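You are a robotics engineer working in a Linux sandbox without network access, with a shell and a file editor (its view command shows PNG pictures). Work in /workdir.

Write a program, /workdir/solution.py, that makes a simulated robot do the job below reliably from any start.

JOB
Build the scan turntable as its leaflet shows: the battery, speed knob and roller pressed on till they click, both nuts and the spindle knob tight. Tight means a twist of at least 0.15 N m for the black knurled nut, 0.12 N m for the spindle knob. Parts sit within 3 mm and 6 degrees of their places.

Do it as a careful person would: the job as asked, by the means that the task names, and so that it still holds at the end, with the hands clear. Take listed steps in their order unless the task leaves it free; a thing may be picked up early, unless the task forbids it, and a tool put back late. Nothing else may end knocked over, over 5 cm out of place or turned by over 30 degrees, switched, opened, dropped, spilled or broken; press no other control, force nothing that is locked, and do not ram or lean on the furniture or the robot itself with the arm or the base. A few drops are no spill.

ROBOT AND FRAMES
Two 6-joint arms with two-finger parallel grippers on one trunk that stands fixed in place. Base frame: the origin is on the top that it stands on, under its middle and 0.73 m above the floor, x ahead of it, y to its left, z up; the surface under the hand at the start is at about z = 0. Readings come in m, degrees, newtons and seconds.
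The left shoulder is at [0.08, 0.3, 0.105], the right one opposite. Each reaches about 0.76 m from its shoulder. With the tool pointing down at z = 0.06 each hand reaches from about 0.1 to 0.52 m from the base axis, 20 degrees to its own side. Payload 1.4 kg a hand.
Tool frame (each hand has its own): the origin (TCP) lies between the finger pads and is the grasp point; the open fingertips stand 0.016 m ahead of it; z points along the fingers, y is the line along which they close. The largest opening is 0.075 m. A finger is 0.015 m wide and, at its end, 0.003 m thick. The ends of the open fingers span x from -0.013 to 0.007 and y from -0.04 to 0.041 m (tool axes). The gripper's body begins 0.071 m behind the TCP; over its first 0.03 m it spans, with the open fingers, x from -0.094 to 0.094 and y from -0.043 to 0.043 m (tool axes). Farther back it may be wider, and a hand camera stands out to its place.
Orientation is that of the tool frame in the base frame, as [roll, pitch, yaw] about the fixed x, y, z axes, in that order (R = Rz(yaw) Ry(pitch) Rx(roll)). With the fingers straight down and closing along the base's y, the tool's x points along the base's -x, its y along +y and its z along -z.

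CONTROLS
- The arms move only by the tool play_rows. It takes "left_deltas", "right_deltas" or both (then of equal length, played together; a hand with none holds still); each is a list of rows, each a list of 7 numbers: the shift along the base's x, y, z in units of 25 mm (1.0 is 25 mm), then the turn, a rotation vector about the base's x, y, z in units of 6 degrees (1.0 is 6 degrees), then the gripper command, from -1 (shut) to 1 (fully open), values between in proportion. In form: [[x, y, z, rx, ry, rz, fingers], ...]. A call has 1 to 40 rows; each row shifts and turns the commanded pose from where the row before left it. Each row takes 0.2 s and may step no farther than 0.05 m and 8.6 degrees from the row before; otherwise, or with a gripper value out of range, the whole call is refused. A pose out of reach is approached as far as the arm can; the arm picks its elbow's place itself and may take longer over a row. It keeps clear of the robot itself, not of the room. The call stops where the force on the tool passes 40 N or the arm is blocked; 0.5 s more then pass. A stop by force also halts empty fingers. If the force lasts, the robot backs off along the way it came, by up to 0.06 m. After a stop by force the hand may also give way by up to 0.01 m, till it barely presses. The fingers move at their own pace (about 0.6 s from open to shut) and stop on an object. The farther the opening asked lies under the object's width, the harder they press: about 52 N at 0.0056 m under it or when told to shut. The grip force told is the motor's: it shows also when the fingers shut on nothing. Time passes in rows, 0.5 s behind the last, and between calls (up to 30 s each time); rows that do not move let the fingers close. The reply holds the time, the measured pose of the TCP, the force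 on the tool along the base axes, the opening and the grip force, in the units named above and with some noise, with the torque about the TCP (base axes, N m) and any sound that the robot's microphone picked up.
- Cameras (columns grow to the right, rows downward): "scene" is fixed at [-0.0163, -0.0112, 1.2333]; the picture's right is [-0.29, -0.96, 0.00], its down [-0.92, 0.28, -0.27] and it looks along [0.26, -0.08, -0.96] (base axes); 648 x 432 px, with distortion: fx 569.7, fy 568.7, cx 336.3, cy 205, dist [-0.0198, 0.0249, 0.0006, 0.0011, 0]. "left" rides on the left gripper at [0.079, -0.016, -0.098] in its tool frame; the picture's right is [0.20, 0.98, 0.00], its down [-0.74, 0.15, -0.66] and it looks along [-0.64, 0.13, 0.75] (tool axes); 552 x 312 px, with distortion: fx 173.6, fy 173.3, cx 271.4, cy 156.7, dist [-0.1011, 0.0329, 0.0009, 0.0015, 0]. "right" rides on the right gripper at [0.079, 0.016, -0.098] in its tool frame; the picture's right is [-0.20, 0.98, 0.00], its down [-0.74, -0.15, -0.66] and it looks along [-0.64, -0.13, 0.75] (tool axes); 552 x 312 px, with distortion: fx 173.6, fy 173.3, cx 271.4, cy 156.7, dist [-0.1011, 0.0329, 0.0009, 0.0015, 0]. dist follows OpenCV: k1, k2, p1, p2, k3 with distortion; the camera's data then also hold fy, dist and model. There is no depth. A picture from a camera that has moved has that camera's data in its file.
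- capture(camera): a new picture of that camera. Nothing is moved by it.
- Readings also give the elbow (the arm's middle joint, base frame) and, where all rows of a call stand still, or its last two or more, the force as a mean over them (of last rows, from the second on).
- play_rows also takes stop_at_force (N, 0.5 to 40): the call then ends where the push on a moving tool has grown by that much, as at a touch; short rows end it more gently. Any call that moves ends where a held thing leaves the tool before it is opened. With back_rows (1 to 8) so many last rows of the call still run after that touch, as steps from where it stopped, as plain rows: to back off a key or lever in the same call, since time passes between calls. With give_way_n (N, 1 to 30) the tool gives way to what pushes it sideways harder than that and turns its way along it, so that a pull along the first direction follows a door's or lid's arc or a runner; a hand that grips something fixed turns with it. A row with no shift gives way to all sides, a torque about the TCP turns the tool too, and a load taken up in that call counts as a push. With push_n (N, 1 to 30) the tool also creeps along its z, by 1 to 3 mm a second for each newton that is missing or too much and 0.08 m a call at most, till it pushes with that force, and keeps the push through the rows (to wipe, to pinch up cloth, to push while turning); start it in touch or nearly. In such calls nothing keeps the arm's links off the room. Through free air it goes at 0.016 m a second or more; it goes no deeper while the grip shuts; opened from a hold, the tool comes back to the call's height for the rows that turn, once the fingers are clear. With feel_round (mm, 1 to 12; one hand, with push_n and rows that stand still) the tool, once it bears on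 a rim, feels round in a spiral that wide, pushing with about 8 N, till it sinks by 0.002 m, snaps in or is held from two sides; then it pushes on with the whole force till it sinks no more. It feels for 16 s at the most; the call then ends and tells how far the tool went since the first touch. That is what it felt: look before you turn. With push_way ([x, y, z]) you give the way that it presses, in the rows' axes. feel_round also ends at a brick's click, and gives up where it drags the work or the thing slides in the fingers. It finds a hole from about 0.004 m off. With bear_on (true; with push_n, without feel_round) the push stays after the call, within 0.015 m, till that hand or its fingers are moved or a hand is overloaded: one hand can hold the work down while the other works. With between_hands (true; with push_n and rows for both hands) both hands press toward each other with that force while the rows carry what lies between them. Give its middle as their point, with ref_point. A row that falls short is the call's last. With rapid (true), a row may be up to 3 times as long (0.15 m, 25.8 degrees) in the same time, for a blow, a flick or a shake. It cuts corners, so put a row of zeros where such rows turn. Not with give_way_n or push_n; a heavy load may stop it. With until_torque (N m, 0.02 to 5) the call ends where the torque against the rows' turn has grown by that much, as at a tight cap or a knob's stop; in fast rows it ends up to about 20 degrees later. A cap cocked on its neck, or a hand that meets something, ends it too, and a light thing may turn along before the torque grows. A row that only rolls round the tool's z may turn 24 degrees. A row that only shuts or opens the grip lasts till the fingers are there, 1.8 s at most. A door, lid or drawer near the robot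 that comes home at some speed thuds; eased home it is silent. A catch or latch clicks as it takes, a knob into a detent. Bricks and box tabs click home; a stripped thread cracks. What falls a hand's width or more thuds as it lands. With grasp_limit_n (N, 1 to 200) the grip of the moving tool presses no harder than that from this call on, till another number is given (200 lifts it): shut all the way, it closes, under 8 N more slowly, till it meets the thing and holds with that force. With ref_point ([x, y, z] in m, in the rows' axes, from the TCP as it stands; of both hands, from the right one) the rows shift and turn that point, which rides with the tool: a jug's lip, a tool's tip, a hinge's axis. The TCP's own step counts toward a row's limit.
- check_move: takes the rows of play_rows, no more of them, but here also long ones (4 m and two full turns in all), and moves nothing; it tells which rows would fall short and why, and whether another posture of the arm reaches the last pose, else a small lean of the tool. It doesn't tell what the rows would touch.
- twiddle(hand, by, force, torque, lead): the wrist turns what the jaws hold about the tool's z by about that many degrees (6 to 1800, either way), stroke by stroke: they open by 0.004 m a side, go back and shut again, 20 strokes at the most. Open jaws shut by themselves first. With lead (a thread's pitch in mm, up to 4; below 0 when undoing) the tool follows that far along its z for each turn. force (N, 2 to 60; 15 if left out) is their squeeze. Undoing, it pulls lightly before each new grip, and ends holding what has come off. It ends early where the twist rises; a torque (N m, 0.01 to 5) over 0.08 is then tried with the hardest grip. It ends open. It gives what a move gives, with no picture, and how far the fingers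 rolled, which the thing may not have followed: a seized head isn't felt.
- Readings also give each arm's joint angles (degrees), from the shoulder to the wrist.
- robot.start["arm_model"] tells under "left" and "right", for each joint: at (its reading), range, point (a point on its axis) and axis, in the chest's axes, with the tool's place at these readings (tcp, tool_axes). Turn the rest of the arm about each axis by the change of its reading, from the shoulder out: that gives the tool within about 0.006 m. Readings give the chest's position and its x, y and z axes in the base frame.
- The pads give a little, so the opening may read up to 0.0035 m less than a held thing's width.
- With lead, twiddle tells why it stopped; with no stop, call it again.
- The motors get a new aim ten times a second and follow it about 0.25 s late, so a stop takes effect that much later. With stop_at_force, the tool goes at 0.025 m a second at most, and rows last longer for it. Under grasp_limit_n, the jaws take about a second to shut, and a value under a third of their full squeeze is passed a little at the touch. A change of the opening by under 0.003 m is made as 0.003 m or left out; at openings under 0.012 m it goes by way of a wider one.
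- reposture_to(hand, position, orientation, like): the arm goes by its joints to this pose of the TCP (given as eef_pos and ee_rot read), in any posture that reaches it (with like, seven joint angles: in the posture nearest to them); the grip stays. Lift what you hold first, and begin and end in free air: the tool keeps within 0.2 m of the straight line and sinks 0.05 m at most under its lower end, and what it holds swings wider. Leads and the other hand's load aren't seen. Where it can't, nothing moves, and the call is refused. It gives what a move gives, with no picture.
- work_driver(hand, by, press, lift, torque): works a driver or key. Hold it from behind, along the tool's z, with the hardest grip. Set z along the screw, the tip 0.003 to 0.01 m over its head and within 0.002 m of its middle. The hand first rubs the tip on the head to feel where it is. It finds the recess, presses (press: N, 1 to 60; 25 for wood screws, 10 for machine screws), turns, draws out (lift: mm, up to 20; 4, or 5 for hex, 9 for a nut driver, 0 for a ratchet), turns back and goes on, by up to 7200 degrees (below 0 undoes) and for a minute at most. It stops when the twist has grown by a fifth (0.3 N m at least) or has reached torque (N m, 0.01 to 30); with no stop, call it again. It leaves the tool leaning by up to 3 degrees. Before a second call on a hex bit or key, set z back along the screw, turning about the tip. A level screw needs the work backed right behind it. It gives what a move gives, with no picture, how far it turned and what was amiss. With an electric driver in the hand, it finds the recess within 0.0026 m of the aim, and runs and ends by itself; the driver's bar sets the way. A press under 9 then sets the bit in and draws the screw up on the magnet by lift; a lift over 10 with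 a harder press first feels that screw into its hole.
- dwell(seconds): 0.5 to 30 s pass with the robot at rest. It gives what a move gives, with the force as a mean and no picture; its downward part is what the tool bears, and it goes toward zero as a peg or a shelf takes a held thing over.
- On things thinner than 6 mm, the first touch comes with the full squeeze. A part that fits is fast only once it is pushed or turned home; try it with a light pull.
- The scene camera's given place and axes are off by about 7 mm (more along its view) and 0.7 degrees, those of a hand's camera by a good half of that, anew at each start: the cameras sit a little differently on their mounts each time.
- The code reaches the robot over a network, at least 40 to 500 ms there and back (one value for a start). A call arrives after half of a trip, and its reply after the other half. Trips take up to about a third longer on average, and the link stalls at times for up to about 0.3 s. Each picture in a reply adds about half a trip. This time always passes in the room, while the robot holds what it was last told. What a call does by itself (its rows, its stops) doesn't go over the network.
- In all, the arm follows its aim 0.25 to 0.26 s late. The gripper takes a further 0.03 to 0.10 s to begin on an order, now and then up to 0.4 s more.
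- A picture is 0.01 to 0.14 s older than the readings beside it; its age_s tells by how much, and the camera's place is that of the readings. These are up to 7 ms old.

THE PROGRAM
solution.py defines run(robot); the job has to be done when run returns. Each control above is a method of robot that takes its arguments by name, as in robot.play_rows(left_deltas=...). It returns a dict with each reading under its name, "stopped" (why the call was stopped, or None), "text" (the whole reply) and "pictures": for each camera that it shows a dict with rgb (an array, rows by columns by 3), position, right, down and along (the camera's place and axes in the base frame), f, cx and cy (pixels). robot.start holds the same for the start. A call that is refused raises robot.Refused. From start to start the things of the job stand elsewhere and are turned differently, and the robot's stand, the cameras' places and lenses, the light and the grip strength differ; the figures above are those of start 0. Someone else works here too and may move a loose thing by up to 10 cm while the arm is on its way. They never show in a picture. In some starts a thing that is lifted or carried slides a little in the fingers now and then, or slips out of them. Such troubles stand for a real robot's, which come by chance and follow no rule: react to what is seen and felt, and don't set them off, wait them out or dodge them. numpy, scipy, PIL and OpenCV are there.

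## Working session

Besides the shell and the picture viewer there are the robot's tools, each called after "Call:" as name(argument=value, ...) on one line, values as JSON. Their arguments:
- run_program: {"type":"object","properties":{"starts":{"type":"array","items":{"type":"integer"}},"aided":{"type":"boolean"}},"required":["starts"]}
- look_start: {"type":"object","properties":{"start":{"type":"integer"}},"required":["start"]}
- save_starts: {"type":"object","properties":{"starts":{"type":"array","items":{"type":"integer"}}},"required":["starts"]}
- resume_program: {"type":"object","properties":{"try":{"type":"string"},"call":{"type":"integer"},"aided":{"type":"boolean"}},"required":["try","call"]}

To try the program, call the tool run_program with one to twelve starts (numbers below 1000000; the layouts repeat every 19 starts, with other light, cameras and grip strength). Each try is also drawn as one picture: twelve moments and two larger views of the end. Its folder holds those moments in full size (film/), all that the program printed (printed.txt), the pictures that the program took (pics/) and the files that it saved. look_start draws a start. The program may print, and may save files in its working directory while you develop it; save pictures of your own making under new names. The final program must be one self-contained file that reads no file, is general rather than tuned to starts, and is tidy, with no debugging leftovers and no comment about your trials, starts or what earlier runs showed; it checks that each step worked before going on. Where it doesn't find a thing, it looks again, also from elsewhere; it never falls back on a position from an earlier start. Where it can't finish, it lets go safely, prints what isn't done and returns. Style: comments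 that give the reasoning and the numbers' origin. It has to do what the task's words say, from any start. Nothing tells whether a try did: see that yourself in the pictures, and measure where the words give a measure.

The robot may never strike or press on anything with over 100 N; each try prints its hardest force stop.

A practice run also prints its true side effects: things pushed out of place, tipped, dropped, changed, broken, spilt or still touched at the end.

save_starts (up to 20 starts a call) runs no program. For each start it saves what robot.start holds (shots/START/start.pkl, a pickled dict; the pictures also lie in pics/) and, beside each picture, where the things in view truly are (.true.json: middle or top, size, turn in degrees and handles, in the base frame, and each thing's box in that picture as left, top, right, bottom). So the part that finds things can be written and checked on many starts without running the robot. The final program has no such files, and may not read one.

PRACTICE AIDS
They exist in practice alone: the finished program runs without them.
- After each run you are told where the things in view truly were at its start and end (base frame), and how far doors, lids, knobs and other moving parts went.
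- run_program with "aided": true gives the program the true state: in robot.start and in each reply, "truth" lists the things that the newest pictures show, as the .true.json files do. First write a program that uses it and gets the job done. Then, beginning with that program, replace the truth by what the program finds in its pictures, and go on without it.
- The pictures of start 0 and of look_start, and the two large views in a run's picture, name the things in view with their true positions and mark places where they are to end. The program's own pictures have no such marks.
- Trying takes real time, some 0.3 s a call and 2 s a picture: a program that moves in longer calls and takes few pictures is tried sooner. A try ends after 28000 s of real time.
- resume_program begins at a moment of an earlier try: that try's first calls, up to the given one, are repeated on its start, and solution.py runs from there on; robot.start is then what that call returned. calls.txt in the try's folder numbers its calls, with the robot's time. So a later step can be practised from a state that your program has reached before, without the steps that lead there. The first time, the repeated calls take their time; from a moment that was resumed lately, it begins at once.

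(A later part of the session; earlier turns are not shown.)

View /workdir/v/a.png

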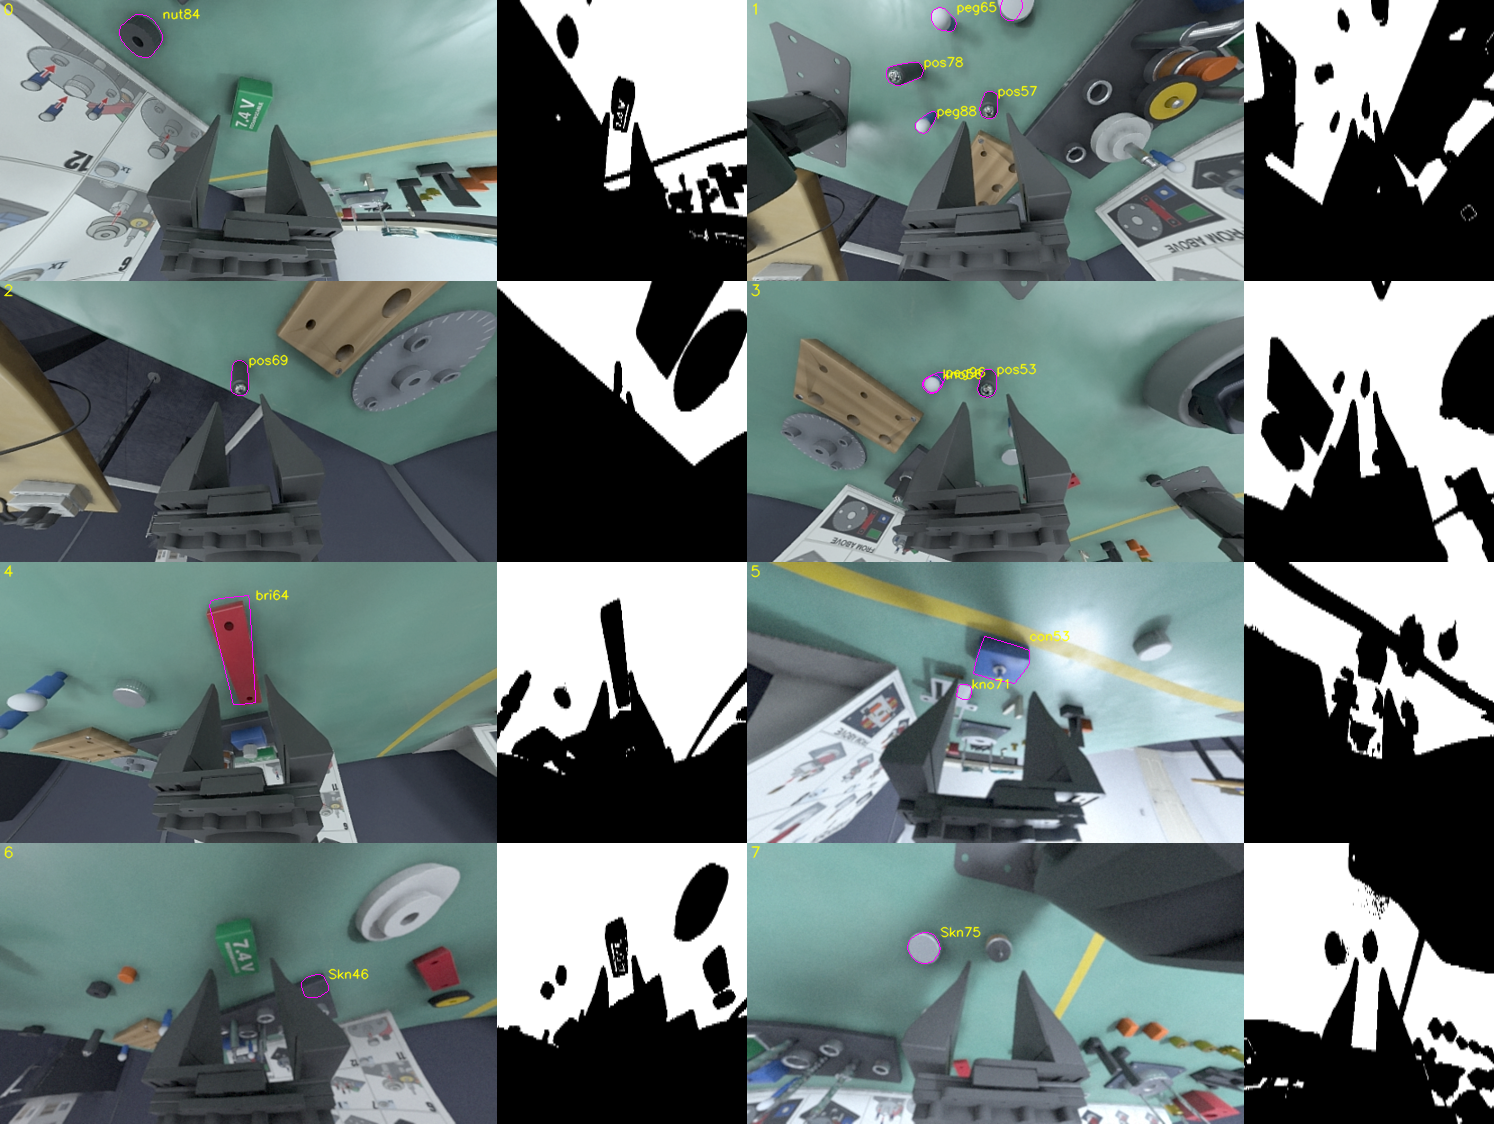

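```bash
cd /workdir/dev; wc -l src/*.py *.py | tail -70; cat build.py
```

```text
    17 e1.py
    19 e2.py
    35 e3.py
    42 e4.py
    56 e5.py
    25 ffit.py
    31 fke.py
    25 fr.py
    44 kin.py
    24 lib.py
    51 mock.py
    48 mot.py
    43 rec.py
    80 refit.py
    18 sh.py
    17 sv.py
    30 t1.py
    19 t10.py
     6 t11.py
    36 t12.py
     7 t13.py
     6 t14.py
     9 t15.py
     8 t16.py
    39 t17.py
    15 t18.py
     9 t19.py
    12 t2.py
     7 t20.py
     5 t21.py
    22 t22.py
    18 t23.py
     7 t24.py
     7 t25.py
    16 t26.py
     7 t27.py
    21 t28.py
     9 t29.py
    18 t3.py
     7 t30.py
    16 t31.py
    27 t32.py
    15 t33.py
     8 t34.py
    11 t35.py
     6 t36.py
    34 t37.py
    29 t38.py
    13 t39.py
     8 t4.py
    12 t40.py
    14 t41.py
    15 t5.py
    15 t6.py
     3 t7.py
    13 t8.py
    20 t9.py
    88 vis.py
    32 vw.py
    19 x1.py
     4 x2.py
    18 x3.py
    72 x4.py
    53 x5.py
    27 x6.py
    22 x7.py
   107 xl.py
    53 y1.py
    20 y2.py
  3742 total
"""build.py [extra files...] [ck file] [NAME=value] -> ../solution.py ; 'final' alone builds without the recorder and the DEV lines"""
import sys,glob,base64,zlib,re
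src=''.join(open(f).read() for f in sorted(glob.glob('/workdir/dev/src/*.py')))
if sys.argv[1:]==['final']: src=''.join(l for l in src.splitlines(True) if not l.rstrip().endswith('# DEV'))
else:
    ck=[f for f in sys.argv[1:] if f.endswith('.pkl')]
    src+=''.join('\n\n'+open('/workdir/dev/'+f).read() for f in sys.argv[1:] if f.endswith('.py'))+open('/workdir/dev/rec.py').read()
    src+=''.join(a+'\n' for a in sys.argv[1:] if '=' in a)
    src+='STATE=%r\nBASECALL=%d\n'%((base64.b64encode(zlib.compress(open(ck[0],'rb').read())),int(re.findall(r'ck_(\d+)',ck[0])[0])) if ck else (None,0))
compile(src,'solution.py','exec'); open('/workdir/solution.py','w').write(src); print(len(src.splitlines()),'lines')
```

```bash
cd /workdir/dev; cat src/a_head.py src/b_shapes.py src/c_kit.py
```

```text
"""Builds the scan turntable as its leaflet shows."""

import copy
import itertools

import cv2
import numpy as np
from scipy import ndimage
from scipy.optimize import least_squares
from scipy.spatial.transform import Rotation

MM = 0.001
DEG = np.pi / 180
UP = np.array([0.0, 0.0, 1.0])
RANDOM = np.random.default_rng(0)


class Setback(Exception):
    """Something did not go as planned; the step has to be taken up anew."""


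# ---------------------------------------------------------------------------
# Poses: 4 x 4 matrices; all helpers also take stacks of them.
# ---------------------------------------------------------------------------

def turn(vector):
    """Rotation matrix of a rotation vector."""
    vector = np.asarray(vector, float)
    flat = Rotation.from_rotvec(vector.reshape(-1, 3)).as_matrix()
    return flat.reshape(vector.shape[:-1] + (3, 3))


def turn_vector(matrix):
    """Rotation vector of a rotation matrix."""
    flat = Rotation.from_matrix(matrix.reshape(-1, 3, 3)).as_rotvec()
    return flat.reshape(matrix.shape[:-1])


def about(axis, angle):
    """Rotation about the x, y or z axis (0, 1, 2)."""
    return turn(np.asarray(angle, float)[..., None] * np.eye(3)[axis])


def pose(position=(0, 0, 0), rotation=np.eye(3)):
    position = np.asarray(position, float)
    out = np.zeros(np.broadcast_shapes(position.shape[:-1], rotation.shape[:-2]) + (4, 4))
    out[..., :3, :3], out[..., :3, 3], out[..., 3, 3] = rotation, position, 1
    return out


def standing(x, y, yaw=0.0, z=0.0):
    """Pose of an upright thing."""
    return pose(np.stack(np.broadcast_arrays(x, y, z), -1), about(2, yaw))


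def inverse(t):
    back = np.swapaxes(t[..., :3, :3], -1, -2)
    return pose(-(back @ t[..., :3, 3:])[..., 0], back)


def carry(t, points):
    """Points (n x 3) taken through a pose, or through each pose of a stack."""
    return points @ np.swapaxes(t[..., :3, :3], -1, -2) + t[..., None, :3, 3]


def shifted(t, shift):
    return pose(t[..., :3, 3] + shift, t[..., :3, :3])


def raised(t, height):
    return shifted(t, np.asarray(height)[..., None] * UP)


def nudged(t, step):
    """The pose shifted by step[:3] and turned about its own origin by step[3:]."""
    return pose(t[..., :3, 3] + step[..., :3], turn(step[..., 3:]) @ t[..., :3, :3])


def gap(a, b):
    """The step that nudges pose b into pose a."""
    spin = turn_vector(a[..., :3, :3] @ np.swapaxes(b[..., :3, :3], -1, -2))
    return np.concatenate([a[..., :3, 3] - b[..., :3, 3], spin], -1)


def yaw_of(t):
    return np.arctan2(t[..., 1, 0], t[..., 0, 0])


def lean_of(t):
    """Angle between a pose's z axis and the vertical."""
    return np.arccos(np.clip(t[..., 2, 2], -1, 1))


def wrapped(angle, period=2 * np.pi):
    return (angle + period / 2) % period - period / 2


def length(v):
    return np.linalg.norm(v, axis=-1)


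def unit(v):
    return v / (length(v)[..., None] + 1e-12)


def lever(arm):
    """Matrix that turns a step about one point into the same step about a point `arm` from it."""
    out = np.eye(6)
    out[:3, 3:] = np.cross(np.eye(3), arm).T
    return out


def spread(shift, spin, axes=np.eye(3), arm=np.zeros(3)):
    """Covariance of a step, from the standard deviations of a shift along and a turn about these
    axes; the step is taken about a point `arm` from the middle of that turn."""
    root = lever(arm) @ np.kron(np.eye(2), axes) * np.r_[np.broadcast_to(shift, 3), np.broadcast_to(spin, 3)]
    return root @ root.T


def from_line(points, start, end):
    """Distances of points from the straight piece between two others."""
    off, run = points - start[..., None, :], (end - start)[..., None, :]
    return length(off - np.clip((off * run).sum(-1) / (run * run).sum(-1), 0, 1)[..., None] * run)


# ---------------------------------------------------------------------------
# Shapes.  A thing's frame has its origin in the middle of its foot, z up.
# Solids are given in mm.  An edge's sign tells which side of it is brighter
# (+1 outside, -1 inside, 0 either).
# ---------------------------------------------------------------------------

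def circle_edge(x, y, radius, z, sign, pitch):
    angle = np.linspace(0, 2 * np.pi, max(8, 4 * round(np.pi / 2 * radius / pitch)), endpoint=False)
    c, s, zero = np.cos(angle), np.sin(angle), 0 * angle
    return np.c_[x + radius * c, y + radius * s, zero + z, -s, c, zero, zero + sign]


def line_edge(start, end, sign, pitch):
    """Rows of point, direction and sign along a straight edge."""
    start, run = np.array(start), np.subtract(end, start)
    count = max(1, round(length(run) / pitch))
    share = (np.arange(count)[:, None] + 0.5) / count
    return np.c_[start + share * run, np.tile(np.r_[unit(run), sign], (count, 1))]


def slab_span(start, run, low, high):
    """Where along rays they enter and leave the space between two parallel planes."""
    a, b = (low - start) / run, (high - start) / run
    return np.minimum(a, b), np.maximum(a, b)


SKIN = 0.4 * MM  # Solids are shrunk by this for sight lines, so that they don't hide their own edges.


class Cylinder:
    def __init__(self, radius, low, high, colour, at=(0, 0), sign=0):
        self.radius, self.low, self.high = radius * MM, low * MM, high * MM
        self.at, self.colour, self.sign = np.array(at) * MM, colour, sign

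    def hides(self, points, run):
        enter, leave = slab_span(points[:, 2], run[:, 2], self.low + SKIN, self.high - SKIN)
        enter, leave = np.maximum(enter, 0), np.minimum(leave, 1)
        off, flat = points[:, :2] - self.at, run[:, :2]
        nearest = np.clip(-(off * flat).sum(1) / (flat * flat).sum(1), enter, leave)
        return (enter < leave) & (length(off + nearest[:, None] * flat) < self.radius - SKIN)

    def edges(self, eye, pitch):
        out = [circle_edge(*self.at, self.radius, self.high, self.sign, pitch),
               circle_edge(*self.at, self.radius, self.low, 0, pitch)]
        way = eye[:2] - self.at
        half = np.arccos(min(1, self.radius / length(way)))
        for angle in np.arctan2(way[1], way[0]) + np.array([-half, half]):
            foot = self.at + self.radius * np.array([np.cos(angle), np.sin(angle)])
            out.append(line_edge([*foot, self.low], [*foot, self.high], 0, pitch))
        return out

    def surface(self, pitch):
        levels = np.linspace(self.low, self.high, 2 + int((self.high - self.low) / (3 * pitch)))
        return np.vstack([circle_edge(*self.at, self.radius, z, 0, pitch)[:, :3] for z in levels])


class Box:
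    def __init__(self, size, low, high, colour, sign=0):
        self.low_corner, self.high_corner = np.r_[-np.array(size) / 2, low] * MM, np.r_[np.array(size) / 2, high] * MM
        self.colour, self.sign = colour, sign

    def hides(self, points, run):
        enter, leave = slab_span(points, run, self.low_corner + SKIN, self.high_corner - SKIN)
        return np.maximum(enter.max(1), 0) < np.minimum(leave.min(1), 1)

    def edges(self, eye, pitch):
        """With a sign, only the outline is given: between its own faces the contrast is poor."""
        (x0, y0, z0), (x1, y1, z1) = self.low_corner, self.high_corner
        corners = np.array([[x0, y0], [x1, y0], [x1, y1], [x0, y1]])
        out = []
        for a, b in zip(corners, np.roll(corners, -1, 0)):
            facing = (eye[:2] - a) @ [b[1] - a[1], a[0] - b[0]] > 0
            if facing:
                out.append(line_edge([*a, z0], [*b, z0], self.sign, pitch))
            if not (facing and self.sign):
                out.append(line_edge([*a, z1], [*b, z1], self.sign, pitch))
            out.append(line_edge([*a, z0], [*a, z1], 0, pitch))
        return out

    def surface(self, pitch):
        axes = [np.linspace(a, b, 2 + int((b - a) / (2 * pitch))) for a, b in zip(self.low_corner, self.high_corner)]
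        grid = np.stack(np.meshgrid(*axes, indexing='ij'), -1)
        return np.vstack([side.reshape(-1, 3) for side in (grid[0], grid[-1], grid[:, 0], grid[:, -1])])


class Ball:
    def __init__(self, radius, z, colour):
        self.radius, self.middle, self.colour = radius * MM, z * MM * UP, colour

    def hides(self, points, run):
        off = points - self.middle
        nearest = np.clip(-(off * run).sum(1) / (run * run).sum(1), 0, 1)
        return length(off + nearest[:, None] * run) < self.radius - SKIN

    def edges(self, eye, pitch):
        way = unit(eye - self.middle)
        across = unit(np.cross(UP + 1e-6, way))
        axes = np.array([across, np.cross(way, across), way])
        rim = circle_edge(0, 0, self.radius, 0, 0, pitch)
        return [np.c_[rim[:, :3] @ axes + self.middle, rim[:, 3:6] @ axes, rim[:, 6]]]

    def surface(self, pitch):
        angles = np.arange(pitch / 2, np.pi * self.radius, pitch) / self.radius
        return np.vstack([circle_edge(0, 0, self.radius * np.sin(a), self.radius * np.cos(a), 0, pitch)[:, :3]
                          for a in angles]) + self.middle


class Shape:
    """Solids, and the edges of holes and rims on their tops: rings (x, y, radius, z, sign) and
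    frames (x, y, length, width, z, sign).  `patches` are flat solids that only lend their colour."""

    def __init__(self, solids, rings=(), frames=(), patches=(), pitch=1.5):
        self.solids, self.pitch = solids, pitch * MM
        holes = [Cylinder(radius, z, z, 'hole', (x, y)) for x, y, radius, z, sign in rings if sign > 0]
        self.patches = [(patch.surface(4 * MM), patch.colour) for patch in [*patches, *holes]]
        self.marks = [circle_edge(*np.multiply(ring[:4], MM), ring[4], self.pitch) for ring in rings]
        for x, y, a, b, z, sign in frames:
            corners = (np.array([[-a, -b, 0], [a, -b, 0], [a, b, 0], [-a, b, 0]]) / 2 + [x, y, z]) * MM
            self.marks += [line_edge(p, q, sign, self.pitch) for p, q in zip(corners, np.roll(corners, -1, 0))]
        self.pieces = [solid.surface(4 * MM) for solid in solids]  # Points on each solid's sides.
        self.hull = np.vstack(self.pieces)
        self.height = self.hull[:, 2].max()
        self.radius = length(self.hull[:, :2]).max()
        self.middle = UP * self.height / 2

    def hides(self, points, eye):
        run = eye - points
        run = np.where(np.abs(run) < 1e-9, 1e-9, run)
        return np.any([solid.hides(points, run) for solid in self.solids], 0)

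    def edges(self, eye):
        """The edge points that can be seen from `eye`."""
        rows = np.vstack(self.marks + [e for solid in self.solids for e in solid.edges(eye, self.pitch)])
        return rows[~self.hides(rows[:, :3], eye)]


class Thing:
    """A shape that stands somewhere."""

    def __init__(self, shape, place):
        self.shape, self.pose = shape, place

    @property
    def pieces(self):
        return [carry(self.pose, piece) for piece in self.shape.pieces]

    def hides(self, points, eye):
        back = inverse(self.pose)
        return self.shape.hides(carry(back, points), carry(back, eye[None])[0])

    def edges(self, eye):
        rows = self.shape.edges(carry(inverse(self.pose), eye[None])[0])
        return np.c_[carry(self.pose, rows[:, :3]), rows[:, 3:6] @ self.pose[:3, :3].T, rows[:, 6]]


class Assembly:
    """Several things that are seen as one shape."""

    def __init__(self, things):
        self.things = list(things)

    @property
    def pieces(self):
        return [piece for thing in self.things for piece in thing.pieces]

    def hides(self, points, eye):
        return np.any([thing.hides(points, eye) for thing in self.things], 0)

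    def edges(self, eye):
        rows = np.vstack([thing.edges(eye) for thing in self.things])
        return rows[~self.hides(rows[:, :3], eye)]


# ---------------------------------------------------------------------------
# The kit.  Sizes were measured by fitting these shapes to close pictures from all sides.
# ---------------------------------------------------------------------------

def thirds(radius, middle=0.0):
    return [(middle + radius * np.cos(a), radius * np.sin(a)) for a in np.radians([0, 120, 240])]


# Places on the base plate, whose x runs from the battery's end to the turntable's (mm).
FRAME, PINS, MOTOR_RING, AXLE, SPINDLE = (-88.6, 38), (-88.8, -34.5), (-29.6, 0), (1.2, 0), (52, 0)
STUDS = [(-29.6, -43.1), (-29.6, 43.1)]
POST_RINGS = thirds(48.2, SPINDLE[0])
PLATE = 13.5


def stepped_pin(at, *steps):
    """A pin on the plate, from the radius and the top of each of its steps."""
    lows = [PLATE] + [top for _, top in steps]
    return [Cylinder(radius, low, top, 'metal', at=at) for (radius, top), low in zip(steps, lows)]


BASE = Shape(
    [Box((250, 140), 2.7, PLATE, 'dark', sign=1), Cylinder(17.3, PLATE, 25.2, 'metal', at=MOTOR_RING, sign=-1)]
    + [Cylinder(2.2, PLATE, 21, 'yellow', at=(PINS[0] + x, PINS[1]), sign=-1) for x in (-14, 14)]
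    + [Cylinder(13.3, PLATE, 25.1, 'metal', at=at, sign=-1) for at in POST_RINGS]
    + [solid for at in STUDS for solid in stepped_pin(at, (6.4, 58), (2.7, 76.8))]
    + stepped_pin(AXLE, (6.7, 43.4), (3.9, 61.3)) + stepped_pin(SPINDLE, (9.1, 43.6), (5, 87.6), (2.4, 97.2)),
    rings=[(*MOTOR_RING, 14.1, 25.2, 1)] + [(*at, 9.3, 25.1, 1) for at in POST_RINGS],
    frames=[(*FRAME, 61.2, 39.5, 18.7, -1), (*FRAME, 53.4, 31.9, 18.7, 1)], pitch=3)


class Kind(Shape):
    """A kind of part.  It is gripped `level` above its foot, across one of its `widths` (along
    its y and, if there are two, along its x), or anyhow if the grip is `round`.  Turned by
    `period` degrees it is the same."""

    def __init__(self, name, solids, level, widths, round=True, period=15, **marks):
        super().__init__(solids, **marks)
        self.name, self.level, self.period = name, level * MM, period
        self.grips = {yaw: widths[0] * MM for yaw in range(0, 360, 15)} if round else {
            yaw + half: width * MM for yaw, width in zip((0, 90), widths) for half in (0, 180) if width}
        # The turns in which it is looked for; a long thing takes finer ones.
        self.upright = standing(0, 0, np.arange(0, period, 15 if self.radius > 0.04 else 30) * DEG)


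CONTROLLER = Kind('speed controller', [Box((45.7, 35.6), 0.6, 17.5, 'blue'), Cylinder(5.7, 17.5, 20.4, 'metal'),
                                       Cylinder(2.8, 20.4, 30.3, 'metal')], 11, (36, 46), round=False, period=180)
BATTERY = Kind('battery', [Box((51.6, 30), 0, 19.3, 'green')], 14, (30, 52), round=False, period=180,
               patches=[Box((42, 15), 19.3, 19.3, 'print')])
MOTOR = Kind('motor', [Cylinder(13.1, 0, 11, 'metal'), Cylinder(13.2, 11, 23.5, 'copper'),
                       Cylinder(13.1, 23.5, 27.5, 'metal'), Cylinder(2.1, 27.5, 38.2, 'metal')], 21, (26,))
SPEED_KNOB = Kind('speed knob', [Cylinder(9.8, 0.5, 14.5, 'white')], 9, (20,))
ROLLER = Kind('roller', [Cylinder(8, 0.1, 12, 'orange')], 9, (16,))
IDLER = Kind('idler', [Cylinder(22.2, 0.8, 11.8, 'black')], 9, (44,),
             rings=[(0, 0, 17.3, 11.8, -1), (0, 0, 5, 11.8, 1)], patches=[Cylinder(17.3, 11.8, 11.8, 'yellow')])
DRUM = Kind('drum', [Cylinder(28.2, 1, 12.1, 'white'), Cylinder(16.1, 12.1, 22.1, 'white')], 20.5, (32,),
            rings=[(0, 0, 5.6, 22.1, 1)])
POST = Kind('ball post', [Cylinder(9, 0, 44.2, 'dark'), Ball(5.6, 46.5, 'chrome')], 33, (18,))
BRIDGE = Kind('bridge', [Box((25.8, 110.3), 0, 10.1, 'red')], 8.5, (0, 26), round=False, period=180,
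              rings=[(0, y, 4.1, 10.1, 1) for _, y in STUDS])
NUT = Kind('nut', [Cylinder(10.8, 0.5, 15.5, 'black')], 10, (22,), rings=[(0, 0, 3, 15.5, 1)])
BOSSES = thirds(48)
PLATTER = Kind('platter', [Cylinder(64, 0.5, 6, 'grey'), Cylinder(15, 6, 22, 'grey')]
               + [Cylinder(7.6, 6, 15.3, 'grey', at=at) for at in BOSSES], 16, (30,), period=120,
               rings=[(0, 0, 5.6, 22, 1)] + [(*at, 4.3, 15.3, 1) for at in BOSSES])
SPINDLE_KNOB = Kind('spindle knob', [Cylinder(15.8, 0.5, 15.5, 'metal')], 10, (32,))
PEG = Kind('marker peg', [Cylinder(3.8, 0, 10, 'blue'), Cylinder(6.4, 10, 30.5, 'blue'), Ball(8, 36.7, 'white')], 27, (16,))


class Step:
    """A part and its place, `at` (mm) on the base or on the part that is its `host`.  Heights are
    of the part's foot above the table: it meets the pin or the hole's mouth at `rim` (and nothing
    above `top`), goes in from up to `play` off, and ends at `seat`."""

    def __init__(self, kind, at, seat, rim, play, finish=None, host=None, top=None):
        self.kind, self.at, self.finish, self.host = kind, np.array(at) * MM, finish, host
        self.seat, self.rim, self.play, self.top = seat * MM, rim * MM, play * MM, (top or rim) * MM


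# The leaflet's steps, in its order.
STEPS = [Step(CONTROLLER, PINS, 14, 22, 0.9), Step(BATTERY, FRAME, 14, 19, 1.3, 'click'),
         Step(MOTOR, MOTOR_RING, 14, 25.5, 1.5), Step(SPEED_KNOB, (0, 0), 35, 45, 0.9, 'click', CONTROLLER),
         Step(ROLLER, (0, 0), 44, 53, 0.9, 'click', MOTOR), Step(IDLER, AXLE, 44, 61.5, 1.1),
         Step(DRUM, SPINDLE, 44, 88, 1.3, top=97), *[Step(POST, at, 14, 25.5, 1.2) for at in POST_RINGS],
         Step(BRIDGE, MOTOR_RING, 58, 77, 1.5), *[Step(NUT, at, 68, 77, 1.5, 'screw') for at in STUDS],
         Step(PLATTER, SPINDLE, 66, 88, 1.3, top=97), Step(SPINDLE_KNOB, SPINDLE, 88, 97, 1.5, 'screw'),
         *[Step(PEG, at, 72, 81.5, 1.0, host=PLATTER) for at in BOSSES]]
KINDS = list(dict.fromkeys(step.kind for step in STEPS))
```

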